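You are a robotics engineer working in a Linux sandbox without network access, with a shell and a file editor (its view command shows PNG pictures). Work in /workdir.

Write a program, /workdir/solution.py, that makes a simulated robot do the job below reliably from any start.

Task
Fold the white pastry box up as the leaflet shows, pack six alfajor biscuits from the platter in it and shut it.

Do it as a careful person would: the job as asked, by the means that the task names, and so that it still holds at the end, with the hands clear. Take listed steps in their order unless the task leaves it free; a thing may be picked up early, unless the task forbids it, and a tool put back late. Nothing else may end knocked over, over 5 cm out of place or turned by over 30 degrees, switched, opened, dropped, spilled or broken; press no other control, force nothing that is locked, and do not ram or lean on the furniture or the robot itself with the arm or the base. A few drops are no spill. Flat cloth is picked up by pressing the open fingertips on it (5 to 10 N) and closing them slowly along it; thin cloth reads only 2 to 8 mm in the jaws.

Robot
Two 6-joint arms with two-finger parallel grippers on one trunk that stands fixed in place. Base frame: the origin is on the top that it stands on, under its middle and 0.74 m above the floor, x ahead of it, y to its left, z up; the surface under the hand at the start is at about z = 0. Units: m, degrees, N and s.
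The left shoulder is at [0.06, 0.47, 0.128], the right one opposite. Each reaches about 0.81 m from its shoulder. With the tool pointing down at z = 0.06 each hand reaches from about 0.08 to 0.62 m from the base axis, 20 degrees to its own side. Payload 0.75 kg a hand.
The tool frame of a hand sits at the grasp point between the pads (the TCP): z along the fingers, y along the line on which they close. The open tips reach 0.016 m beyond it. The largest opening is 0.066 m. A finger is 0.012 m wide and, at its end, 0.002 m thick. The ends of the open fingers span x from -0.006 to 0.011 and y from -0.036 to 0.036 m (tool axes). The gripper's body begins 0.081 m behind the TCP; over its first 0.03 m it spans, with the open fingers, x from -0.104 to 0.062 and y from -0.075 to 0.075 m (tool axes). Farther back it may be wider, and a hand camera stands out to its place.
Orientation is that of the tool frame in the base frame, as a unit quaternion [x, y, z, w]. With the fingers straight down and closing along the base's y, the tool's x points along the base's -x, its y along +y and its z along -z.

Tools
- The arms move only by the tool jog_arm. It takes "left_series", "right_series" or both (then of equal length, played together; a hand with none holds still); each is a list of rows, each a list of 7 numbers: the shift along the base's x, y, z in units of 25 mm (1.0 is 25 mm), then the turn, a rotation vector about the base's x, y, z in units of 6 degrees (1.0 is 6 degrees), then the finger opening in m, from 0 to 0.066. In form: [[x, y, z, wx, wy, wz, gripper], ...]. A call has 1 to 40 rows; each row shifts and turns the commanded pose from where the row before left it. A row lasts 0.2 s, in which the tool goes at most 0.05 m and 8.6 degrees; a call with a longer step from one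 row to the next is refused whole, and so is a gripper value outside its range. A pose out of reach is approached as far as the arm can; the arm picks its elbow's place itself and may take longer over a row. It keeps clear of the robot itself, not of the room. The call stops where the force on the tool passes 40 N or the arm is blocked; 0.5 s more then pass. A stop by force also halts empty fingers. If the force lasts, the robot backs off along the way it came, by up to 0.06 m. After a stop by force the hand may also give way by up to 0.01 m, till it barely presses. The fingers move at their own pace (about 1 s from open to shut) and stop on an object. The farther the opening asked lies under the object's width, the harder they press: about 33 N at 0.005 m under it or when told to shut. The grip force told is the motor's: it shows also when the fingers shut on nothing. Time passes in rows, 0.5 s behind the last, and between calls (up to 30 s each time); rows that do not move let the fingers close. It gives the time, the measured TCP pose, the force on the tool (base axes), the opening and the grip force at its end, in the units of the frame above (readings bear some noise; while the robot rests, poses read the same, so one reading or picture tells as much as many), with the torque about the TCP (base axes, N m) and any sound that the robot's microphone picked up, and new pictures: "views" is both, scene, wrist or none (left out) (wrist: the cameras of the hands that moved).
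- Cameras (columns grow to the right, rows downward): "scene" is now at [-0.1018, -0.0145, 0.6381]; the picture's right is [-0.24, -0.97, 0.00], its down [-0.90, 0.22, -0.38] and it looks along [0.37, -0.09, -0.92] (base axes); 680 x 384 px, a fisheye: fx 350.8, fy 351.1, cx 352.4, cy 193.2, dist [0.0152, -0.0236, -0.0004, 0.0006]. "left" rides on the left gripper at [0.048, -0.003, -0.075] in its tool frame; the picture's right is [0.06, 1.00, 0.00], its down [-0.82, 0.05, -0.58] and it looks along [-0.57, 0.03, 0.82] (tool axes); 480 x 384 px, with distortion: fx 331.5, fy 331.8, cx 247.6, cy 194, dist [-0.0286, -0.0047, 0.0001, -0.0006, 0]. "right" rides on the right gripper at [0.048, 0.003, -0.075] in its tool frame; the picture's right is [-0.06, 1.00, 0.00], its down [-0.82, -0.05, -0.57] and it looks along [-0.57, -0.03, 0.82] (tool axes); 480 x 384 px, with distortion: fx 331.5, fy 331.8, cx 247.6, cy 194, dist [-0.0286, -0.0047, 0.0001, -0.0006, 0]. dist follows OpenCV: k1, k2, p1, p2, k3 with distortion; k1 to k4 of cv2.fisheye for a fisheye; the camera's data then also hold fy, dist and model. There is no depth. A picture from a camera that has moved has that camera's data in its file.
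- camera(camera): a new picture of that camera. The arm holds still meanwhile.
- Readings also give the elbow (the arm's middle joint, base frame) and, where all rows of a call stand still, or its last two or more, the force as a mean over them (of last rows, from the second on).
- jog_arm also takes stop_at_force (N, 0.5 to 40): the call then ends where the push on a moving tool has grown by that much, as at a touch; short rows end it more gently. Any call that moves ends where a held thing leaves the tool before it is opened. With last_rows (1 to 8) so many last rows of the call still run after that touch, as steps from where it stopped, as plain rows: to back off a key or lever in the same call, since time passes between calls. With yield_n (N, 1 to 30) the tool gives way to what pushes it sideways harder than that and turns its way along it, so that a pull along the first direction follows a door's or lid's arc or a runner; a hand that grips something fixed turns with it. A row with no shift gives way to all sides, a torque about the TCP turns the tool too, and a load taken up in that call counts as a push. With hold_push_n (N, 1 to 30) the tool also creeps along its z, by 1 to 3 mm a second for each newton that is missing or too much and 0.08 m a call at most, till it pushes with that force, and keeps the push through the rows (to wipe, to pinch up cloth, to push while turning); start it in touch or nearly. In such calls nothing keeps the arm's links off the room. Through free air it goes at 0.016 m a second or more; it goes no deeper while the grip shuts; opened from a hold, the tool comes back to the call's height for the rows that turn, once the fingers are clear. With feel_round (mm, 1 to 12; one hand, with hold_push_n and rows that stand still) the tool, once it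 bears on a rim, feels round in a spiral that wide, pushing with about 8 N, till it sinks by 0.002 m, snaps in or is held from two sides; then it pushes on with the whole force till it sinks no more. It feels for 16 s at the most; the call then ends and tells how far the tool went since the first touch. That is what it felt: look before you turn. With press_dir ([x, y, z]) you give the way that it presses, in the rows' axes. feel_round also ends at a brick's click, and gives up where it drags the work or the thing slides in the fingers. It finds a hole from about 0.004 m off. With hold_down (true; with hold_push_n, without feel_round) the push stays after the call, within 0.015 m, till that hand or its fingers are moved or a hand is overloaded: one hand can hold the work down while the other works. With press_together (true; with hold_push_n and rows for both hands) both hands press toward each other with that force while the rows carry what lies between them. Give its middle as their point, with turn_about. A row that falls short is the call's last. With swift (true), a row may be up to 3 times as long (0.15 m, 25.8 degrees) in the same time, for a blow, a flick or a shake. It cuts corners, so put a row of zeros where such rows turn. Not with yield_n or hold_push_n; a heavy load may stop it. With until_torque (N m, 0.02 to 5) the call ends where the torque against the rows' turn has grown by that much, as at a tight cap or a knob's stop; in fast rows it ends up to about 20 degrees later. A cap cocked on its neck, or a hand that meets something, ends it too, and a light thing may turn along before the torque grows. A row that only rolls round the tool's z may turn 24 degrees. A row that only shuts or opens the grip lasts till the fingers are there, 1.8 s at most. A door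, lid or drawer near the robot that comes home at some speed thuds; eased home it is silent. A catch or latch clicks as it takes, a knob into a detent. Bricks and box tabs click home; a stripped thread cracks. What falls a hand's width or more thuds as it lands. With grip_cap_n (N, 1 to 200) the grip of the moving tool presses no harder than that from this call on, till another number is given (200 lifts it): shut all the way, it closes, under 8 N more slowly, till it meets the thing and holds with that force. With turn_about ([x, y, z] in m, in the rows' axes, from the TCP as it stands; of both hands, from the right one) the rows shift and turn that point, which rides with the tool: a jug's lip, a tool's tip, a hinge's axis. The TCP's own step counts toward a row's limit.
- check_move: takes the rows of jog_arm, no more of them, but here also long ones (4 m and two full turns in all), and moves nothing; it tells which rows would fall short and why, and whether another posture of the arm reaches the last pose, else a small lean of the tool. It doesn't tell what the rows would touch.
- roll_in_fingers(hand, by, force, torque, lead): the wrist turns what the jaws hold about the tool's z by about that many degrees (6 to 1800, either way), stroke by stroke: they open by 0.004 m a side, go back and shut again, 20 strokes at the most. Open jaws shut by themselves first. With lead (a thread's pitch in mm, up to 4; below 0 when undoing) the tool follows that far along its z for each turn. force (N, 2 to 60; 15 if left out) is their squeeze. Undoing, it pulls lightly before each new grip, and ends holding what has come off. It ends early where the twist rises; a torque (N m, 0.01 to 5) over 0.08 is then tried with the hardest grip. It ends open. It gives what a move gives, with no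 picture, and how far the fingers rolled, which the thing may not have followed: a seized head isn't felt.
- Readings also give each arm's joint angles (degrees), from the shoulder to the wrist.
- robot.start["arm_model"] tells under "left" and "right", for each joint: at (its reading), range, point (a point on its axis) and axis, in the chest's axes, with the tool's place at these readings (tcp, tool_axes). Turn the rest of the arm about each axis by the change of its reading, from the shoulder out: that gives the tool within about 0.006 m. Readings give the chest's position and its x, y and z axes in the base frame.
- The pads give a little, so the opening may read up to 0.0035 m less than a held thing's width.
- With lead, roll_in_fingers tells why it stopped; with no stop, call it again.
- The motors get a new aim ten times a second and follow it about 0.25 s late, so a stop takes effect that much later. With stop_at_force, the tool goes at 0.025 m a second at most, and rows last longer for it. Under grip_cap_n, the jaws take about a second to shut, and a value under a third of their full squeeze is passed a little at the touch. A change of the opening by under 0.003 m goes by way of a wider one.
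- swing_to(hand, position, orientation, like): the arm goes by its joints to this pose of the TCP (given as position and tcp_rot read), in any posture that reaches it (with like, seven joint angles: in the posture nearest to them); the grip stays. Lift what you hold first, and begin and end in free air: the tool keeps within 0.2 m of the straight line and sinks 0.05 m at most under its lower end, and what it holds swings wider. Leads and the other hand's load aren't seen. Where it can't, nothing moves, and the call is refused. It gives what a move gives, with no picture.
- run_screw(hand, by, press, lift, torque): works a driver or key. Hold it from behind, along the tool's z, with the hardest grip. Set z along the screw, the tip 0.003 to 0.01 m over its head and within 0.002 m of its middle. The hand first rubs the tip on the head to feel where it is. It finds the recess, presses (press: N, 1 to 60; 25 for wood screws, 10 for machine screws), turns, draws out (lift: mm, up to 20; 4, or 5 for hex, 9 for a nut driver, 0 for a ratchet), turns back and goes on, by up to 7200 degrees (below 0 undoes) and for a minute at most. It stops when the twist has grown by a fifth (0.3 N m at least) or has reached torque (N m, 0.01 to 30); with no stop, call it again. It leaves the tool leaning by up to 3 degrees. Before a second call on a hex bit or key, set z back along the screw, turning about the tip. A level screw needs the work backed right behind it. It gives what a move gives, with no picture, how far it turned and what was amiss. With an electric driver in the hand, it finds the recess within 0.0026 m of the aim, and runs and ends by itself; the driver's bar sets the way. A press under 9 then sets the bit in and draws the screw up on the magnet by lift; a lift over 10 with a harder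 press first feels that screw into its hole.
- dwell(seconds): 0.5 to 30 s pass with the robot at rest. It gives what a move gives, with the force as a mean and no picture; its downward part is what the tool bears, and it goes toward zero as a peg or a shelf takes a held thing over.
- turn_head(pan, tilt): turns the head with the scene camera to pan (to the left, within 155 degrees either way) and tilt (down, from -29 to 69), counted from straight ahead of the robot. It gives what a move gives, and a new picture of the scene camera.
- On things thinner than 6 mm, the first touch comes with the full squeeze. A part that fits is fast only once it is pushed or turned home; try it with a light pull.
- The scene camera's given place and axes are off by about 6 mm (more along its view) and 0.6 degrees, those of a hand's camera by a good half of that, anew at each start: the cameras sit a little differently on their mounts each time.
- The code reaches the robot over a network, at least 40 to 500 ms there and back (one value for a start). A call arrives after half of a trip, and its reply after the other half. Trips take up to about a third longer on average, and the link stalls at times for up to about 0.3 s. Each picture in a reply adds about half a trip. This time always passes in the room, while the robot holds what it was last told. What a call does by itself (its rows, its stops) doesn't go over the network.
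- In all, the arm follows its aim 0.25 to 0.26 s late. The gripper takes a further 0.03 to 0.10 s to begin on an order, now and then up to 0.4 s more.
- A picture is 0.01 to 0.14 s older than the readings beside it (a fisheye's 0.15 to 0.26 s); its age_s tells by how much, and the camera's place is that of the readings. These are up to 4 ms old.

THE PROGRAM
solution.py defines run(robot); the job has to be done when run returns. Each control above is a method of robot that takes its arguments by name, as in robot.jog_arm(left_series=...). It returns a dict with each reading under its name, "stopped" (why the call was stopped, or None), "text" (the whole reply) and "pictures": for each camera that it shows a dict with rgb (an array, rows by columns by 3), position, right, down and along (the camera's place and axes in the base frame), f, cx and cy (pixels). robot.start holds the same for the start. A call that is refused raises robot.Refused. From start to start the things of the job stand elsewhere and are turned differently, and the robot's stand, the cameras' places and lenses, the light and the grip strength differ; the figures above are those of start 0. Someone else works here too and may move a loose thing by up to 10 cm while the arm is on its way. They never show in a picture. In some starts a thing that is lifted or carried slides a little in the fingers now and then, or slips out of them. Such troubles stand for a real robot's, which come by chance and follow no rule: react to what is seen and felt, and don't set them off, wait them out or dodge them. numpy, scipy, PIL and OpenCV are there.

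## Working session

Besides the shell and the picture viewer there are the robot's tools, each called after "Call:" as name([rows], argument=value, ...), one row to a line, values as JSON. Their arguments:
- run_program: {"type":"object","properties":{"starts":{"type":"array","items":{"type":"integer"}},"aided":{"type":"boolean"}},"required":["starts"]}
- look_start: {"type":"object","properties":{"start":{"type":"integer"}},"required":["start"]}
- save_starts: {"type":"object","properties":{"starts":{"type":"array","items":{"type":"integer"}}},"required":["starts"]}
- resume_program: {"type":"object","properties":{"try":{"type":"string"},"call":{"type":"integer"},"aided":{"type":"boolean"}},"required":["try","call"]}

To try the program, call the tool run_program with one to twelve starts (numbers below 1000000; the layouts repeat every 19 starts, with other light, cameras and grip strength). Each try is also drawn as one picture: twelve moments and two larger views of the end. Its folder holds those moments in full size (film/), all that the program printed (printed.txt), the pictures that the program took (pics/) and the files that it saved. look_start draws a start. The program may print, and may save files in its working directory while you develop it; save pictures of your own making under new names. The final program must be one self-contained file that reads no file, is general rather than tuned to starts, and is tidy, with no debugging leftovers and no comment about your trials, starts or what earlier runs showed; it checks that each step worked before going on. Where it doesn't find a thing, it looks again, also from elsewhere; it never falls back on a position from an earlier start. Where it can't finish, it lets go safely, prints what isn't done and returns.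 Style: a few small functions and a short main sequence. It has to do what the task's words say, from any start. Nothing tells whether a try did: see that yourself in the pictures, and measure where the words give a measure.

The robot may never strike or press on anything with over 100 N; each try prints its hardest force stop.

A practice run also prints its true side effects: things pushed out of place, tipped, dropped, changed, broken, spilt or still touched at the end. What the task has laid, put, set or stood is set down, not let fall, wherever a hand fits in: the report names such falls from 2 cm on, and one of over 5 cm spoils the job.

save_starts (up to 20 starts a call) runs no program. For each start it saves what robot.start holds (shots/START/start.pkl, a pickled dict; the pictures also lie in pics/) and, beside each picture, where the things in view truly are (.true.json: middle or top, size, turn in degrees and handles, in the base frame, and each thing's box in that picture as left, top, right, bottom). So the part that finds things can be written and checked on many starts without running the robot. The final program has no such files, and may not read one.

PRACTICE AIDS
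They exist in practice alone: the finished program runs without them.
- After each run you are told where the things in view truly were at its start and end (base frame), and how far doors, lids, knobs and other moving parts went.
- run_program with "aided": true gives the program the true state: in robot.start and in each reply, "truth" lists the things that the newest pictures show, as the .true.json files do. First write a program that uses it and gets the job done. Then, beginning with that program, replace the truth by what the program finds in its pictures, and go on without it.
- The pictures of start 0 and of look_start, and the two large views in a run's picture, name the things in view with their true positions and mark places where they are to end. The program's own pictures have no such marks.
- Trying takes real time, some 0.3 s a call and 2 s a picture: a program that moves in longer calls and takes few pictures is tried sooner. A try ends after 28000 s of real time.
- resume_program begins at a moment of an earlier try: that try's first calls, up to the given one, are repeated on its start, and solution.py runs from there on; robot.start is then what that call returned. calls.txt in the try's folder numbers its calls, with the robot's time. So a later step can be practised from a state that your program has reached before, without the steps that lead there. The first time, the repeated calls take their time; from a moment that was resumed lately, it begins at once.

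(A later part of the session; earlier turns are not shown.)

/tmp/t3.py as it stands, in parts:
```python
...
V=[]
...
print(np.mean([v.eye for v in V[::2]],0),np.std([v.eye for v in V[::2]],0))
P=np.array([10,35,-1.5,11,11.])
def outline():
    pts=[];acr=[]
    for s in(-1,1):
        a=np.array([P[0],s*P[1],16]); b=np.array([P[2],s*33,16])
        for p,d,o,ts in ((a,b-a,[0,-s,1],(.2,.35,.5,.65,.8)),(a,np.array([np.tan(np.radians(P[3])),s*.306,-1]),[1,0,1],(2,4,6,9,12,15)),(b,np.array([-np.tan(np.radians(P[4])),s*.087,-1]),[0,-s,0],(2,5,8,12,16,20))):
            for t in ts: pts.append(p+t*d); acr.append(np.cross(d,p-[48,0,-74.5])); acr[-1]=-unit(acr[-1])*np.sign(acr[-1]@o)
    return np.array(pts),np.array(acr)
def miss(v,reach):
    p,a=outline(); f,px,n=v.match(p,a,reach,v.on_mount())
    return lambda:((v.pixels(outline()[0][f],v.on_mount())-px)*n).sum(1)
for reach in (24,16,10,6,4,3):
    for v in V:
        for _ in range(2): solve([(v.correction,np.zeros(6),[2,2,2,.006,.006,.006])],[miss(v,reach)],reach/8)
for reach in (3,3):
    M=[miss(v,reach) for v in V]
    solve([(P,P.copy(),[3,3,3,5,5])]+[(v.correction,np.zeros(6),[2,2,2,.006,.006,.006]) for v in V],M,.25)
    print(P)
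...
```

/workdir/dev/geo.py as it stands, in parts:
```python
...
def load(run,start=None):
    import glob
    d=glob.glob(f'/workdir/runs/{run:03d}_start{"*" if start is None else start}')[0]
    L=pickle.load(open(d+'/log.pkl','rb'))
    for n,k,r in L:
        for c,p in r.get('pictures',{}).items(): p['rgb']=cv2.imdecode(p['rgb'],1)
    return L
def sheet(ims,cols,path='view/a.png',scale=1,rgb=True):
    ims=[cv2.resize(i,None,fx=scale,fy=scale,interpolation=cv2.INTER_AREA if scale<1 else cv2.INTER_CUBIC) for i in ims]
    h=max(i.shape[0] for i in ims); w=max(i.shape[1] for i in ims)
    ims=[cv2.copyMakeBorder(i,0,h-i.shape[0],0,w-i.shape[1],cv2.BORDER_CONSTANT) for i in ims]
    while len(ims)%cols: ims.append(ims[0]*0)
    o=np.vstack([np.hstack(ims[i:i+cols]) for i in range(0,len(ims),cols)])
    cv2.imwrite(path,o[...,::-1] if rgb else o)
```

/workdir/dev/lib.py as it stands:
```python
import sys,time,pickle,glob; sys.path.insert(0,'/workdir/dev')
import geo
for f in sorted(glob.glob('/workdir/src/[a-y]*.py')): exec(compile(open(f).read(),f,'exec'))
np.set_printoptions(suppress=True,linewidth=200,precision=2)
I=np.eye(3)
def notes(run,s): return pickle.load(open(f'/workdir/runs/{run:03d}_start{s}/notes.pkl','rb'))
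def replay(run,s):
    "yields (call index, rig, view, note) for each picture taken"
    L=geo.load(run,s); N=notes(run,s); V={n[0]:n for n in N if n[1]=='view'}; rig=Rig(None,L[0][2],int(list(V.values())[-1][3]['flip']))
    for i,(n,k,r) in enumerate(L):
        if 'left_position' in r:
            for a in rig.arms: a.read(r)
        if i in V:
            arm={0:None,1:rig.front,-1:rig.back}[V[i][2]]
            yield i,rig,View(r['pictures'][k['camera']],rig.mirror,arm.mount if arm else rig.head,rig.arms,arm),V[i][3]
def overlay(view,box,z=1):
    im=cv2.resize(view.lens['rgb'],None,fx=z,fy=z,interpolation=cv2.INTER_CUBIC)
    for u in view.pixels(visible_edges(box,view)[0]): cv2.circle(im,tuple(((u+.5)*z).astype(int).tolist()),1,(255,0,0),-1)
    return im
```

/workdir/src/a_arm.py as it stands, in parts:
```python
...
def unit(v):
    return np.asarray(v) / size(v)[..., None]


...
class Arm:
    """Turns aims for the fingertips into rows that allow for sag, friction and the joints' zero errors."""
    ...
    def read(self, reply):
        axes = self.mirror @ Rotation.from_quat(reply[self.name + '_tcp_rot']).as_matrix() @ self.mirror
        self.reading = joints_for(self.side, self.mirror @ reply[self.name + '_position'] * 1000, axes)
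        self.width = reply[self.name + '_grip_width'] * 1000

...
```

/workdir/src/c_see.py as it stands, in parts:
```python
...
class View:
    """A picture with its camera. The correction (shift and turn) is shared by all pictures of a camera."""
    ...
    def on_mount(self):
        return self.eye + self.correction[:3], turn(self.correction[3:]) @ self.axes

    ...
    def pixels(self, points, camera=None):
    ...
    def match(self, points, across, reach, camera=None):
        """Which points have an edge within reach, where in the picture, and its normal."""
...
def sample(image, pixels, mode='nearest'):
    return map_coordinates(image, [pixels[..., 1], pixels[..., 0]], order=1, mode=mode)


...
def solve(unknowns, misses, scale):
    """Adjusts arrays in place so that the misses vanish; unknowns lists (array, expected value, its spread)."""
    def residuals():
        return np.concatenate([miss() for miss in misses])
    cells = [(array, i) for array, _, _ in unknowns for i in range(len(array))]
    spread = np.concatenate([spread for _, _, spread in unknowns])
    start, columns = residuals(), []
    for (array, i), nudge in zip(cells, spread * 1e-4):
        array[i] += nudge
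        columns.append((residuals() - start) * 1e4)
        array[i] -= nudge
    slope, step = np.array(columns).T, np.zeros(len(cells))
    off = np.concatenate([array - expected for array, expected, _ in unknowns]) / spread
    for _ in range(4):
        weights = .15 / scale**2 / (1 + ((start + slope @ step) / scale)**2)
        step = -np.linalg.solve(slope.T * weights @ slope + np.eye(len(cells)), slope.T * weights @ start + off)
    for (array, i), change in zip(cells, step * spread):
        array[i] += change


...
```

```bash
cd /workdir; cat >> /tmp/t3.py <<'E'
ims=[]
for k in (13,24,25,17):
    v=V[k]; im=cv2.resize(np.uint8((v.lens['rgb']/255)**.6*255),None,fx=4,fy=4,interpolation=cv2.INTER_CUBIC)
    for u in v.pixels(outline()[0],v.on_mount()): cv2.circle(im,tuple(((u+.5)*4).astype(int).tolist()),2,(255,0,0),-1)
    ims+=[im[380:880,320:720],im[380:880,1340:1740]]
geo.sheet(ims,4)
E
python3 /tmp/t3.py >/dev/null
```

```text
(no output)
```

View /workdir/view/a.png

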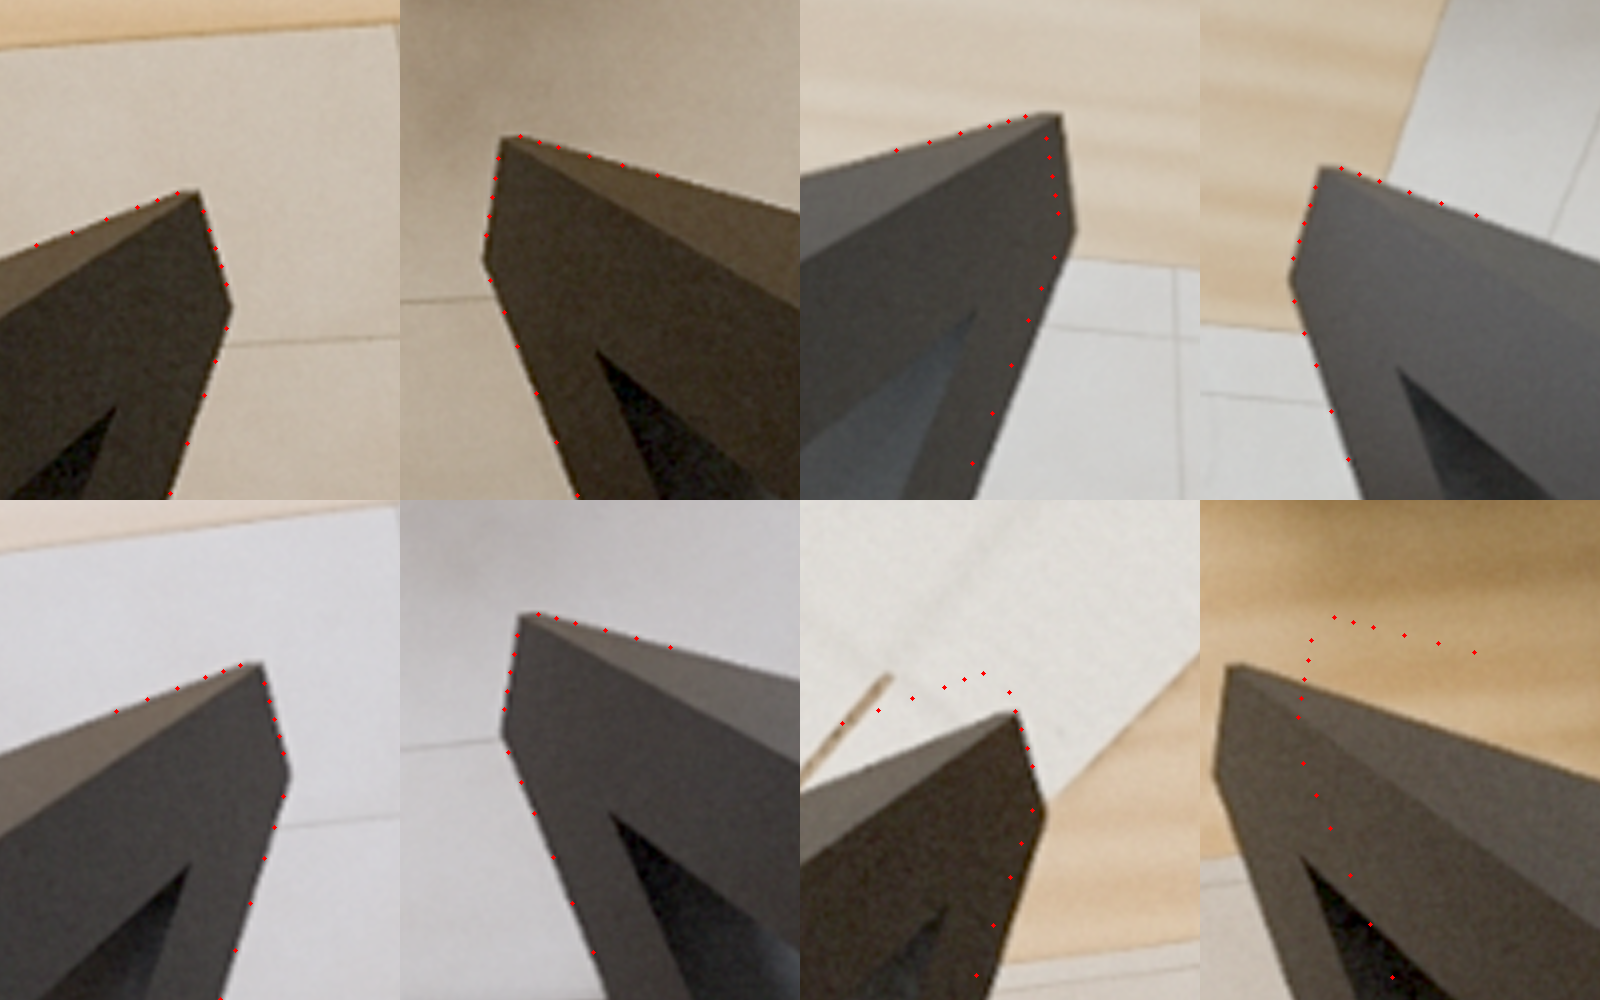

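```bash
cd /workdir; sed -i 's|weights = .15 / scale\*\*2 / (1 + ((start + slope @ step) / scale)\*\*2)|weights = .4 / scale / (1 + ((start + slope @ step) / scale)**2)|' src/c_see.py; python3 - <<'E'
s=open('/tmp/t3.py').read()
s=s.replace("P=np.array([10,35,-1.5,11,11.])","P=np.array([10,35,-1.5,13,14.])").replace("((a,b-a,[0,-s,1]","((a*[1,33/P[1],1],b-a*[1,33/P[1],1],[0,-s,1]").replace("reach/8","reach/3").replace("(24,16,10,6,4,3)","(30,20,14,10,6,4,3)")
s=s.replace("for reach in (3,3):","V=[v for v in V if len(miss(v,2)())>=32]; print(len(V))\nfor reach in (3,3,3):").replace("[3,3,3,5,5]","[1,1,1,3,3]").replace("M,.25","M,.4")
s=s[:s.index("ims=[]\nfor k")]
open('/tmp/t3.py','w').write(s)
E
python3 /tmp/t3.py; python3 dev/fing.py | head -3
```

```text
[ 48.01  -2.96 -73.9 ] [0.6  0.4  0.14]
23
[ 8.16 35.02 -1.73 13.28 18.22]
[ 7.73 35.48 -1.87 13.24 18.62]
[ 7.52 35.99 -1.92 13.23 18.61]
[ 0.04 -0.12 -2.02 -0.   -0.    0.  ] [2.67 2.04 2.7  0.   0.   0.  ]
[34, 34, 34, 34, 34, 34, 34, 34, 34, 34, 34, 34, 34, 34, 34, 34, 33, 34, 34, 34, 34, 34, 34]
[0.23 0.16 0.23 0.12 0.09 0.08 0.08 0.18 0.07 0.12 0.12 0.08 0.06 0.16 0.1  0.17 0.19 0.07 0.07 0.11 0.12 0.15 0.1 ]
[ 0.02 -0.01  0.1   0.12  0.07 -0.01 -0.03 -0.   -0.04  0.02 -0.03  0.03 -0.02 -0.04 -0.03 -0.01  0.1   0.05  0.09  0.08  0.11  0.17  0.01 -0.02  0.06 -0.01  0.    0.02 -0.02  0.   -0.05 -0.04  0.04
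 -0.01]
25 [-1.08  9.28 17.79 33.08]
[3.44 1.83 3.2  0.15 0.07 0.35] [0.22 0.36 0.47 2.09 0.16 0.72 0.34 1.75]
0 left [-2.28 -1.77  2.85  0.3   0.01 -0.62] [140.17 111.45 144.04 144.09 370.63 127.13 361.05 159.16]/workdir/dev/fing.py:15: RuntimeWarning: Mean of empty slice.
  q=c[m]; u=np.linalg.svd(q-q.mean(0))[2][1]; return np.r_[u,-u@q.mean(0)]
numpy/_core/_methods.py:136: RuntimeWarning: invalid value encountered in divide
  ret = um.true_divide(
```

```bash
cd /workdir; cat > /tmp/t3.py <<'E'
exec(open('/workdir/dev/lib.py').read())
V=[]
for f in sorted(glob.glob('shots/*/start.pkl')):
    d=pickle.load(open(f,'rb')); arms=[Arm(k,I,d) for k in(1,-1)]
    for a in arms: V.append(View(d['pictures'][a.name],I,a.mount,arms,a))
P=np.array([8.5,35.5,-1.5,13.2,18.6,17.8])
def outline():
    pts=[];acr=[]
    for s in(-1,1):
        a=np.array([P[0],s*35.5,P[5]]); b=np.array([P[2],s*33,P[5]]); c=np.array([P[0],s*(P[1]-2.5),P[5]])
        for p,d,o,ts in ((c,b-c,[0,-s,1],(.2,.35,.5,.65,.8)),(a,np.array([np.tan(np.radians(P[3])),s*.306,-1]),[1,0,1],(2,4,6,9,12,15)),(b,np.array([-np.tan(np.radians(P[4])),s*.087,-1]),[0,-s,0],(2,5,8,12,16,20))):
            for t in ts: pts.append(p+t*d); acr.append(np.cross(d,p-[48,0,-74.5])); acr[-1]=-unit(acr[-1])*np.sign(acr[-1]@o)
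    return np.array(pts),np.array(acr)
def miss(v,reach):
    p,a=outline(); f,px,n=v.match(p,a,reach,v.on_mount())
    return lambda:((v.pixels(outline()[0][f],v.on_mount())-px)*n).sum(1)
def init(v):
    p,a=outline(); S=np.mgrid[-9:10:1.5,-6:7:1.5,-6:7:3].reshape(3,-1).T
    e,A=v.on_mount(); l=np.log(v.blue); f=lambda q:sample(l,v.pixels(q[None]-S[:,None],(e,A)))
    v.correction[:3]=S[np.clip(f(p+1.2*a)*-1+f(p-1.2*a),-.5,.5).sum(1).argmax()]
for v in V:
    init(v)
    for reach in (10,6,4,3,3): solve([(v.correction,np.zeros(6),[2.5,2.5,2.5,.006,.006,.006])],[miss(v,reach)],reach/3)
V=[v for v in V if (abs(miss(v,2)())<1).sum()>=30]; print(len(V))
for reach in (3,3,3,3):
    M=[miss(v,reach) for v in V]
    solve([(P,P.copy(),[1,.001,1,3,3,1])]+[(v.correction,np.zeros(6),[2.5,2.5,2.5,.006,.006,.006]) for v in V],M,.4)
    print(P)
C=np.array([v.correction for v in V])*[1,1,1,57,57,57]; print(C.mean(0),C.std(0)); print(np.array([np.median(abs(m())) for m in M]))
print(np.mean([m() for m in M if len(m())==34],0))
E
python3 /tmp/t3.py
```

```text
35
[ 8.46 35.5  -1.1  13.25 18.6  17.1 ]
[ 8.52 35.5  -1.06 13.19 18.68 16.95]
[ 8.53 35.5  -1.05 13.22 18.66 16.93]
[ 8.53 35.5  -1.05 13.22 18.64 16.92]
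[-0.    0.19  0.   -0.03  0.    0.03] [3.31 2.04 3.31 0.13 0.09 0.18]
[0.22 0.24 0.24 0.07 0.09 0.09 0.04 0.12 0.12 0.2  0.02 0.05 0.03 0.14 0.04 0.02 0.21 0.03 0.21 0.11 0.12 0.12 0.21 0.04 0.12 0.2  0.12 0.03 0.07 0.05 0.06 0.04 0.21 0.02 0.13]
[-0.07 -0.07  0.    0.06 -0.01 -0.05  0.01 -0.01 -0.01 -0.02  0.    0.02 -0.   -0.   -0.03 -0.01  0.11 -0.    0.04 -0.01  0.02  0.09  0.02 -0.01  0.01 -0.05  0.01 -0.   -0.01  0.01 -0.01 -0.04  0.03
 -0.04]
```

```bash
cd /workdir; ls; ls src dev; wc -l src/*.py dev/*.py; cat src/a_arm.py
```

```text
__pycache__
dev
pics
runs
shots
solution.py
src
start0
view
dev:
C6.pkl
X6.pkl
box.py
chk.py
core.py
core_old.py
dyn.py
dyn2.py
dyn3.py
e1.py
e10.py
e11.py
e12.py
e13.py
e2.py
e3.py
e4.py
e5.py
e6.py
e7.py
e8.py
e9.py
fake.py
fake2.py
fing.py
fit0.py
fit1.py
geo.py
kin.py
lib.py
lib0.py
logwrap.py
mk.sh
mk2.sh
ops.py
ops2.py
ops2_v1.py
ops_v1.py
sheet.py
show.sh
stiff.py
wrap.py
x1.py

src:
a_arm.py
b_box.py
c_see.py
d_rig.py
e_prep.py
   187 src/a_arm.py
   131 src/b_box.py
   181 src/c_see.py
   110 src/d_rig.py
    75 src/e_prep.py
    37 dev/box.py
    46 dev/chk.py
    97 dev/core.py
    91 dev/core_old.py
    13 dev/dyn.py
    40 dev/dyn2.py
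    25 dev/dyn3.py
    29 dev/e1.py
     9 dev/e10.py
     7 dev/e11.py
    11 dev/e12.py
     7 dev/e13.py
    45 dev/e2.py
    38 dev/e3.py
    34 dev/e4.py
    38 dev/e5.py
    19 dev/e6.py
     7 dev/e7.py
     6 dev/e8.py
     6 dev/e9.py
    28 dev/fake.py
    33 dev/fake2.py
    38 dev/fing.py
    64 dev/fit0.py
    47 dev/fit1.py
    31 dev/geo.py
    25 dev/kin.py
    19 dev/lib.py
    29 dev/lib0.py
    23 dev/logwrap.py
   148 dev/ops.py
    68 dev/ops2.py
    68 dev/ops2_v1.py
   148 dev/ops_v1.py
    18 dev/sheet.py
    20 dev/stiff.py
   111 dev/wrap.py
    30 dev/x1.py
  2237 total
"""Fold the pastry box, pack six alfajores in it and shut it.

Lengths are in mm and card angles in degrees. The work is planned in a frame with the platter on the
robot's left; with the platter on the right, all readings and commands are mirrored.
"""
from collections import namedtuple

import cv2
import numpy as np
from scipy.ndimage import map_coordinates
from scipy.spatial.transform import Rotation

UP = np.array([0, 0, 1.])


class Trouble(Exception):
    """A step did not go as planned."""


# ---------------------------------------------------------------- geometry

def sin(degrees):
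    return np.sin(np.radians(degrees))


def cos(degrees):
    return np.cos(np.radians(degrees))


def heading(degrees):
    return np.array([cos(degrees), sin(degrees)])


def wrap(degrees):
    return (degrees + 180) % 360 - 180


def size(v):
    return np.linalg.norm(v, axis=-1)


def unit(v):
    return np.asarray(v) / size(v)[..., None]


def turn(vector):
    return cv2.Rodrigues(np.array(vector, float))[0]


def rotvec(matrix):
    return Rotation.from_matrix(matrix).as_rotvec()


def yawed(degrees):
    return turn(np.radians(degrees) * UP)


# ---------------------------------------------------------------- arms

JOINT_AXES = np.eye(3)[[2, 1, 1, 0, 1, 0]]
LINKS = np.array([[0, 0, 0], [59.55, 0, 300], [300, 0, 0], [0, 0, 0], [0, 0, 0], [200, 0, 0]])
TOOL_AXES = np.array([[0, 0, 1.], [0, 1, 0], [-1, 0, 0]])
FINGERTIP = np.array([4, 0, 16.])                    # between the ends of the fingers, in the tool frame
GIVE = np.radians([.32, .21, .15, .42, .45, .8])     # of each joint under 1 N m

# Fingertip place, tool axes, opening, force to exert, and the least number of rows to get there.
Aim = namedtuple('Aim', 'place axes opening force rows', defaults=(None, None, None, (0, 0, 0), 1))


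def chain(side, joints):
    """The TCP, the tool axes, and a point on and the direction of each joint axis."""
    place, axes, points, directions = np.array([60, 470. * side, 128]), np.eye(3), [], []
    for angle, axis, link in zip(joints, JOINT_AXES, LINKS):
        points.append(place)
        directions.append(axes @ axis)
        axes = axes @ turn(angle * axis)
        place = place + axes @ link
    return place, axes @ TOOL_AXES, np.array(points), np.array(directions)


def joints_for(side, tcp, axes):
    """The joint angles, elbow up, for a pose of the TCP."""
    x, y, z = tcp - 200 * axes[:, 2] - [60, 470 * side, 128]
    upper, bend, span = size(LINKS[1]), np.arctan2(59.55, 300), size([x, y, z])
    if span > upper + 304:
        raise Trouble('the place is out of reach')
    span = min(span, upper + 299.9)
    waist = np.arctan2(y, x)
    shoulder = np.arctan2(np.hypot(x, y), z) - np.arccos((upper**2 + span**2 - 300**2) / (2 * upper * span)) - bend
    elbow = np.pi / 2 - np.arccos((upper**2 + 300**2 - span**2) / (600 * upper)) + bend
    w = turn([0, -shoulder - elbow, 0]) @ turn(-waist * UP) @ axes @ TOOL_AXES.T
    return np.array([waist, shoulder, elbow, np.arctan2(w[1, 0], -w[2, 0]),
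                     np.arccos(np.clip(w[0, 0], -1, 1)), np.arctan2(w[0, 1], w[0, 2])])


def sag_and_friction(tcp, axes, points, directions):
    """How far each joint sags under the arm's weight, and how far it trails by friction."""
    torque = np.zeros(6)
    for centre, mass, joints in ((.35 * points[1] + .65 * points[2], .8, 2),
                                 (.47 * points[2] + .53 * points[3], .65, 3),
                                 (tcp + axes @ [-12, 0, -125], .9, 6)):
        torque[:joints] += (directions * np.cross(centre - points, -9.81e-3 * mass * UP)).sum(1)[:joints]
    return (np.radians(torque * [0, .148, .1, 0, 0, 0]),
            np.radians([.15, .544, .327, .124, .207, .11] + abs(torque) * [0, .076, .022, 0, 0, 0]))


class Arm:
    """Turns aims for the fingertips into rows that allow for sag, friction and the joints' zero errors."""

    def __init__(self, side, mirror, reply):
        self.side, self.mirror = side, mirror
        self.name = 'left' if side * mirror[1, 1] > 0 else 'right'
        self.zero = np.zeros(6)      # error of each joint reading
        self.mount = np.zeros(6)     # shift and turn of the hand camera
        self.read(reply)
        self.opening = min(66., max(0., self.width))
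        self.anchor()

    def read(self, reply):
        axes = self.mirror @ Rotation.from_quat(reply[self.name + '_tcp_rot']).as_matrix() @ self.mirror
        self.reading = joints_for(self.side, self.mirror @ reply[self.name + '_position'] * 1000, axes)
        self.width = reply[self.name + '_grip_width'] * 1000

    def anchor(self):
        """Plan on from where the arm is, as the robot does after a stop."""
        self.joints, self.sent = self.reading + self.zero, chain(self.side, self.reading)[:2]
        self.trail, self.load, self.bias, self.force = np.zeros(6), np.zeros(6), np.zeros(6), np.zeros(3)

    def planned(self):
        tcp, axes = chain(self.side, self.joints)[:2]
        return tcp + axes @ FINGERTIP, axes

    def measured(self):
        tcp, axes = chain(self.side, self.reading + self.zero)[:2]
        return tcp + axes @ FINGERTIP, axes

    def learn(self):
        """After a move through free air, take what it missed by into account for the next ones."""
        (aim, aim_axes), (place, axes) = self.planned(), self.measured()
        if size(place - aim) < 9:
            tcp, _, points, directions = chain(self.side, self.joints)
            miss = self.reading + self.zero - self.joints
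            self.bias += .7 * miss @ np.hstack([np.cross(directions, tcp - points), directions])
        else:
            self.sent = (self.sent[0] + place - aim - (axes - aim_axes) @ FINGERTIP, axes @ aim_axes.T @ self.sent[1])

    def path(self, *aims, step=25, swing=5.5):
        """Straight lines through the aims, in steps of at most so many mm and degrees."""
        last, path = Aim(*self.planned(), self.opening, self.force), []
        for aim in aims:
            aim = Aim(*[np.asarray(old if new is None else new, float) for old, new in zip(last, aim)])
            rotation = rotvec(aim.axes @ last.axes.T)
            rows = np.ceil(max(aim.rows, size(aim.place - last.place) / step, np.degrees(size(rotation)) / swing,
                               size(aim.force - last.force) / 8))
            for t in np.arange(1, rows + 1) / rows:
                path.append(Aim(last.place + t * (aim.place - last.place), turn(t * rotation) @ last.axes,
                                last.opening + t * (aim.opening - last.opening),
                                last.force + t * (aim.force - last.force)))
            last = aim
        return path

    def row(self, aim):
        """The row of jog_arm that leads to the next point of a path."""
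        joints = joints_for(self.side, aim.place - aim.axes @ FINGERTIP, aim.axes)
        links = chain(self.side, joints)
        sag, friction = sag_and_friction(*links)
        load = GIVE * (np.cross(links[3], aim.place - links[2]) @ aim.force) / 1000
        self.trail = np.clip(self.trail - 8 * (joints + load - self.joints - self.load), -friction, friction)
        self.joints, self.load, self.opening, self.force = joints, load, aim.opening, aim.force
        tcp, axes = chain(self.side, joints - self.zero - self.trail - sag + load)[:2]
        tcp, axes = tcp - self.bias[:3], turn(-self.bias[3:]) @ axes
        shift, rotation = tcp - self.sent[0], np.degrees(rotvec(axes @ self.sent[1].T))
        self.sent = tcp, axes
        return np.r_[self.mirror @ shift / 25, self.mirror[1, 1] * self.mirror @ rotation / 6,
                     np.clip(aim.opening / 1000, 0, .066)]

    def bulk(self):
        """Spheres (x, y, z, radius) that cover the arm, for telling what it hides."""
        tcp, axes, points, _ = chain(self.side, self.reading + self.zero)
        links = [[*a + t * (b - a), 50] for a, b in zip(points[1:3], points[2:4]) for t in np.linspace(0, 1, 7)]
        gap = self.width / 2
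        hand = [(0, 0, -200, 50), (0, 0, -150, 50), (-70, 0, -108, 48), (35, 0, -90, 38), (0, 55, -96, 42),
                (0, -55, -96, 42)] + [(5, s * (gap + r / 2), z, r) for s in (-1, 1)
                                      for z, r in ((10, 12), (-8, 16), (-30, 22), (-60, 30))]
        return links + [[*tcp + axes @ ball[:3], ball[3]] for ball in hand] + [[*points[0, :2], 10, 105]]
```

```bash
cd /workdir; cat src/b_box.py src/c_see.py
```

```text
# ---------------------------------------------------------------- the box

def both_halves(*points):
    return [(-points[0][0], points[0][1]), *points, *[(-x, y) for x, y in points[:0:-1]]]


def cut_blank():
    """Parent and outline of each panel of the flat blank (x to its right, y toward the lid), hinge first."""
    panels = {
        'floor': (None, both_halves((89, -66.5), (89, 66.8))),
        'front wall': ('floor', both_halves((90.5, -66.5), (90.5, -116.5))),
        'wall top': ('front wall', both_halves((86.4, -116.5), (86.4, -123.4))),
        'inner wall': ('wall top', both_halves((86.4, -123.4), (83.5, -169.5), (67.5, -169.5), (65.5, -172.4),
                                               (32.5, -172.4), (30.5, -169.5))),
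        'back wall': ('floor', both_halves((89.3, 66.8), (89.3, 116.8))),
        'lid': ('back wall', both_halves((85.2, 116.8), (85.2, 239.3))),
        'flap': ('lid', both_halves((80.6, 239.3), (68.5, 281.3)))}
    for name, sign in (('far', -1), ('near', 1)):
        for part, parent, outline in (
                ('side', 'floor', [(89, -63.2), (89, 63.2), (139.4, 63.2), (139.4, -63.2)]),
                ('front ear', name + ' side', [(92.4, -63.2), (137.4, -63.2), (137.4, -102), (127.3, -121.3), (92.4, -121.3)]),
                ('back ear', name + ' side', [(92.4, 63.2), (137.4, 63.2), (137.4, 102), (127.3, 122), (92.4, 122)]),
                ('wing', 'lid', [(85, 235.1), (85, 123.8), (100.9, 131.5), (114.9, 148.6), (126.7, 171.2), (126.7, 218.6)])):
            panels[f'{name} {part}'] = parent, [(sign * x, y) for x, y in outline]
    return {name: (parent, np.array(outline, float)) for name, (parent, outline) in panels.items()}


PANELS = cut_blank()
CARD = 3             # thickness
MAP_SCALE, MAP_MIDDLE = 2, 600


def draw_blank():
    image = np.full((2 * MAP_MIDDLE, 2 * MAP_MIDDLE), 255, np.uint8)
    for index, (_, outline) in enumerate(PANELS.values()):
        cv2.fillPoly(image, [np.round(outline * MAP_SCALE + MAP_MIDDLE).astype(np.int32)], index)
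    return image


BLANK_MAP = draw_blank()


def panel_at(points):
    """Index of the panel at each point of the flat blank, 255 off the blank."""
    cells = np.clip(np.round(points[..., :2] * MAP_SCALE + MAP_MIDDLE), 0, 2 * MAP_MIDDLE - 1).astype(int)
    return BLANK_MAP[cells[..., 1], cells[..., 0]]


def rim_points():
    """Panel index, place and outward direction of points spread along the rims of all panels."""
    rows = []
    for index, (_, outline) in enumerate(PANELS.values()):
        ends = np.roll(outline, -1, 0)
        sense = np.sign((outline[:, 0] * ends[:, 1] - outline[:, 1] * ends[:, 0]).sum())
        for a, b in zip(outline, ends):
            count, (dx, dy) = int(size(b - a) / 4.5), sense * unit(b - a)
            rows += [[index, *a + (b - a) * (i + .5) / count, 0, dy, -dx, 0] for i in range(count)]
    rows = np.array(rows)
    return rows[:, 0].astype(int), rows[:, 1:4], rows[:, 4:]


RIM_PANEL, RIM_PLACE, RIM_OUT = rim_points()
RIM_IS_CUT = panel_at(RIM_PLACE + RIM_OUT) == 255


def flat_hinge(name):
    """The middle of a panel's hinge and the way from there into the panel, on the flat blank."""
    outline = PANELS[name][1]
    middle, (dx, dy) = outline[:2].mean(0), unit(outline[1] - outline[0])
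    return np.array([*middle, CARD / 2]), np.array([dy, -dx, 0]) * np.sign((outline[2] - middle) @ [dy, -dx])


HINGES = {name: flat_hinge(name) for name in PANELS}


class Box:
    """Where the box lies and how far each of its creases is folded."""

    def __init__(self):
        self.pose = np.zeros(3)      # x, y, yaw
        self.angle = dict.fromkeys(PANELS, 0.)

    @property
    def axes(self):
        return yawed(self.pose[2])

    def at(self, *point):
        return np.array([*self.pose[:2], 0]) + self.axes @ np.hstack(point)

    def frames(self):
        """For each panel, the turn and shift that take points of the flat blank to their present place."""
        frames = {'floor': (self.axes, self.at(0, 0, 0))}
        for name, (parent, _) in list(PANELS.items())[1:]:
            (axes, shift), (middle, out) = frames[parent], HINGES[name]
            fold = turn(np.radians(self.angle[name]) * np.array([out[1], -out[0], 0]))
            frames[name] = axes @ fold, shift + axes @ (middle - fold @ middle)
        return frames

    def hinge(self, name, along=0):
        """A point on a panel's hinge, and the outward and upward directions of the unfolded panel."""
        (axes, shift), (middle, out) = self.frames()[PANELS[name][0]], HINGES[name]
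        return shift + axes @ (middle + along * abs(np.cross(out, UP))), axes @ out, axes[:, 2]

    def rims(self):
        """The rim points in the base frame, midway through the card, and each one's panel axes."""
        axes, shifts = (np.array(part)[RIM_PANEL] for part in zip(*self.frames().values()))
        return shifts + np.einsum('nij,nj->ni', axes, RIM_PLACE + CARD / 2 * UP), axes

    def first_hit(self, eye, points, skip=None):
        """How far along the line from the eye (0) to each point (1) it first meets card."""
        nearest = np.full(len(points), np.inf)
        for index, (axes, shift) in enumerate(self.frames().values()):
            start, rays = (eye - shift) @ axes, (points - eye) @ axes
            t = (CARD / 2 - start[2]) / (rays[:, 2] + 1e-9)
            hit = (t > 0) & (panel_at(start + t[:, None] * rays) == index) & (skip != index)
            nearest[hit] = np.minimum(nearest, t)[hit]
        return nearest

    def edges(self, eye):
        """The rim points that show as an edge from the eye, a step outward from each, and their panels."""
        points, axes = self.rims()
        rays, out, face = unit(points - eye), np.einsum('nij,nj->ni', axes, RIM_OUT), axes[:, :, 2]
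        points = points - CARD / 2 * face * np.sign((face * rays).sum(1))[:, None]
        across = unit(np.cross(np.cross(face, out), rays))
        across *= np.sign((across * out).sum(1))[:, None]
        against_table = np.isinf(self.first_hit(eye, points + 4 * across))
        shows_cut = RIM_IS_CUT & ((out * rays).sum(1) < -.45)
        shown = (against_table | shows_cut) & (self.first_hit(eye, points, RIM_PANEL) > .992)
        return points[shown], across[shown], RIM_PANEL[shown]


# ---------------------------------------------------------------- seeing

POLE = [[-.16 * z, 0, z, 46 if z == 0 else 30] for z in range(0, 500, 25)]
FINGER_AREAS = [[(0, 145), (152, 96), (178, 160), (95, 384), (0, 384)],
                [(480, 150), (370, 96), (338, 160), (430, 384), (480, 384)]]


class View:
    """A picture with its camera. The correction (shift and turn) is shared by all pictures of a camera."""

    def __init__(self, picture, mirror, correction, arms, carrier=None):
        self.lens, self.correction, self.carrier = picture, correction, carrier
        self.eye = mirror @ picture['position'] * 1000
        self.axes = mirror @ np.column_stack([picture['right'], picture['down'], picture['along']])
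        self.rgb = cv2.GaussianBlur(picture['rgb'].astype(np.float32), (0, 0), .6) + 4
        self.blue = self.rgb[..., 2]
        self.open = np.ones(self.blue.shape, np.float32)
        self.screens = np.array(POLE + [ball for arm in arms if arm is not carrier for ball in arm.bulk()])
        if carrier:
            self.reading = carrier.reading
            tcp, axes = chain(carrier.side, self.reading)[:2]
            self.eye, self.axes = (self.eye - tcp) @ axes, axes.T @ self.axes
            cv2.fillPoly(self.open, np.int32(FINGER_AREAS), 0)

    def on_mount(self):
        return self.eye + self.correction[:3], turn(self.correction[3:]) @ self.axes

    def camera(self):
        """Place and axes of the camera in the base frame."""
        eye, axes = self.on_mount()
        if not self.carrier:
            return eye, axes
        tcp, tool = chain(self.carrier.side, self.reading + self.carrier.zero)[:2]
        return tcp + tool @ eye, tool @ axes

    def pixels(self, points, camera=None):
        eye, axes = camera or self.camera()
        x, y, z = np.moveaxis((points - eye) @ axes, -1, 0)
        lens, k = self.lens, self.lens['dist']
        radius = np.hypot(x, y) + 1e-9
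        if lens['model'] == 'fisheye':
            angle = np.arctan2(radius, z)
            scale = angle * np.polyval([*k[3::-1], 1], angle**2) / radius
            x, y = x * scale, y * scale
        else:
            z = np.maximum(z, radius / 2)
            x, y, square = x / z, y / z, (radius / z)**2
            scale = np.polyval([k[4], k[1], k[0], 1], square) + 2 * (k[2] * y + k[3] * x)
            x, y = x * scale + k[3] * square, y * scale + k[2] * square
        return np.stack([lens['f'] * x + lens['cx'], lens['fy'] * y + lens['cy']], -1)

    def shows(self, points):
        """Which points are in the picture and not behind the robot."""
        eye = self.camera()[0]
        rays, shown = unit(points - eye), sample(self.open, self.pixels(points), 'constant') > .99
        for *centre, radius in self.screens:
            along = rays @ (centre - eye)
            shown &= (along < 0) | (size(centre - eye)**2 - along**2 > radius**2)
        return shown

    def drops(self, points, across, reach, camera=None):
        """The fall in brightness across the edge at each point, in steps from -reach to reach pixels."""
        pixels = self.pixels(points, camera)
        normals = unit(self.pixels(points + .2 * across, camera) - pixels)
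        steps = np.arange(-reach - .75, reach + .76, .25)
        profile = sample(self.blue, pixels[:, None] + steps[:, None] * normals[:, None])
        inner, outer = profile[:, :-6], profile[:, 6:]
        level = cv2.blur(profile, (17, 1))[:, 3:-3]
        return (inner - outer) / np.maximum(level, .3 * np.median(profile)), steps[3:-3], pixels, normals

    def match(self, points, across, reach, camera=None):
        """Which points have an edge within reach, where in the picture, and its normal."""
        drops, steps, pixels, normals = self.drops(points, across, reach, camera)
        best = (drops * (1 - .4 * (steps / reach)**2)).argmax(1)
        rows = np.arange(len(points))
        for _ in range(3):
            near = np.clip(best[:, None] + [-1, 0, 1], 0, len(steps) - 1)
            best = near[rows, drops[rows[:, None], near].argmax(1)]
        found = (drops[rows, best] > .1) & (abs(steps[best]) < reach)
        return found, (pixels + steps[best, None] * normals)[found], normals[found]

    def from_above(self, middle, half, cell):
        """A level square of points around the middle, the picture laid on them, and which are in sight."""
        steps = np.arange(-half, half + cell, cell)
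        points = np.stack(np.meshgrid(steps, steps, 0, indexing='ij'), -1)[:, :, 0] + middle
        pixels = self.pixels(points).astype(np.float32)
        top = cv2.remap(self.rgb, pixels, None, cv2.INTER_LINEAR, borderMode=cv2.BORDER_REPLICATE)
        return points, top, self.shows(points)


def sample(image, pixels, mode='nearest'):
    return map_coordinates(image, [pixels[..., 1], pixels[..., 0]], order=1, mode=mode)


def visible_edges(box, view):
    points, across, panels = box.edges(view.camera()[0])
    shown = view.shows(points) & view.shows(points + 6 * across)
    return points[shown], across[shown], panels[shown]


def edge_misses(box, view, reach):
    """Pairs the box's rims with edges in the picture; gives a function for their distances in pixels."""
    points, across, _ = visible_edges(box, view)
    if not len(points):
        return lambda: np.zeros(0)
    found, pixels, normals = view.match(points, across, reach)
    local = (points[found] - box.at(0, 0, 0)) @ box.axes
    return lambda: ((view.pixels(local @ box.axes.T + box.at(0, 0, 0)) - pixels) * normals).sum(1)


def solve(unknowns, misses, scale):
    """Adjusts arrays in place so that the misses vanish; unknowns lists (array, expected value, its spread)."""
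    def residuals():
        return np.concatenate([miss() for miss in misses])
    cells = [(array, i) for array, _, _ in unknowns for i in range(len(array))]
    spread = np.concatenate([spread for _, _, spread in unknowns])
    start, columns = residuals(), []
    for (array, i), nudge in zip(cells, spread * 1e-4):
        array[i] += nudge
        columns.append((residuals() - start) * 1e4)
        array[i] -= nudge
    slope, step = np.array(columns).T, np.zeros(len(cells))
    off = np.concatenate([array - expected for array, expected, _ in unknowns]) / spread
    for _ in range(4):
        weights = .4 / scale / (1 + ((start + slope @ step) / scale)**2)
        step = -np.linalg.solve(slope.T * weights @ slope + np.eye(len(cells)), slope.T * weights @ start + off)
    for (array, i), change in zip(cells, step * spread):
        array[i] += change


def track(box, view, reaches=(5, 3, 2, 2)):
    """Fits the box's pose to the picture. Gives the share of its edges that are where they should be."""
    for reach in reaches:
        solve([(box.pose, box.pose.copy(), [10, 10, 4])], [edge_misses(box, view, reach)], reach / 3)
    return (abs(edge_misses(box, view, 2)()) < 1).sum() / max(40, len(visible_edges(box, view)[0]))


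def search(box, view):
    """Puts the box where its silhouette best covers pale card and leaves wood around it."""
    cell, margin = 4, 85
    grid, top, shown = view.from_above([220, 0, 0], 560, cell)
    tint = np.log(top[..., 0] / top[..., 2])
    table = shown & (abs(grid[..., 0] - 170) < 190) & (abs(grid[..., 1]) < 380)
    wood = np.percentile(tint[table], 75)
    bright = np.clip(top[..., 2] / np.median(top[table & (abs(tint - wood) < .1), 2]), 0, 1)
    pale = np.clip((wood - .24 - tint) / .12, -1, 1)
    evidence = np.float32(np.where(pale > 0, pale * (2 * bright - 1), pale) * shown)
    eye, best = view.camera()[0], (-np.inf, None)
    evidence = cv2.copyMakeBorder(evidence, *[margin] * 4, cv2.BORDER_CONSTANT)
    for yaw in range(0, 360, 3):
        box.pose[2] = yaw
        mask = np.zeros((2 * margin + 1, 2 * margin + 1), np.uint8)
        for (axes, shift), (_, outline) in zip(box.frames().values(), PANELS.values()):
            rays = shift + outline @ axes[:, :2].T - eye
            shadow = (eye - rays * eye[2] / rays[:, 2:])[:, :2] - box.pose[:2]
            cv2.fillPoly(mask, [np.round(shadow[:, ::-1] / cell + margin).astype(np.int32)], 1)
        border = cv2.dilate(mask, np.ones((9, 9))) - mask
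        scores = cv2.matchTemplate(evidence, np.float32(mask / mask.sum() - border / border.sum()), cv2.TM_CCORR)
        if scores.max() > best[0]:
            best = scores.max(), [*grid.reshape(-1, 3)[scores.argmax(), :2], yaw]
    box.pose[:] = best[1]
    return best[0]


def find_biscuits(view, middle=(220, 0, 26), half=400, cell=1.5):
    """Biscuit tops at the middle's height: rows of x, y, z and how clear a circle each is, the clearest first."""
    grid, top, shown = view.from_above(middle, half, cell)
    along_x, along_y = np.gradient(cv2.GaussianBlur(np.log(top[..., 2]), (0, 0), 1 / cell), cell)
    slope = along_x + 1j * along_y
    field = slope**2 / (abs(slope)**2 + .035**2) * shown
    steps = np.arange(-int(26 / cell), int(26 / cell) + 1) * cell
    offsets = steps[:, None] + 1j * steps
    ring = np.exp(-(abs(offsets) - 20)**2 / 3)
    ring = ring / ring.sum() * np.exp(2j * np.angle(offsets))
    score = cv2.filter2D(field.real, -1, ring.real) + cv2.filter2D(field.imag, -1, ring.imag)
    peaks = (score == cv2.dilate(score, np.ones(ring.shape))) & (score > .2)
    weight = np.maximum(score, 0)**6
    centres = cv2.blur(grid * weight[..., None], (3, 3))[peaks] / cv2.blur(weight, (3, 3))[peaks, None]
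    return np.column_stack([centres, score[peaks]])[np.argsort(-score[peaks])]
```

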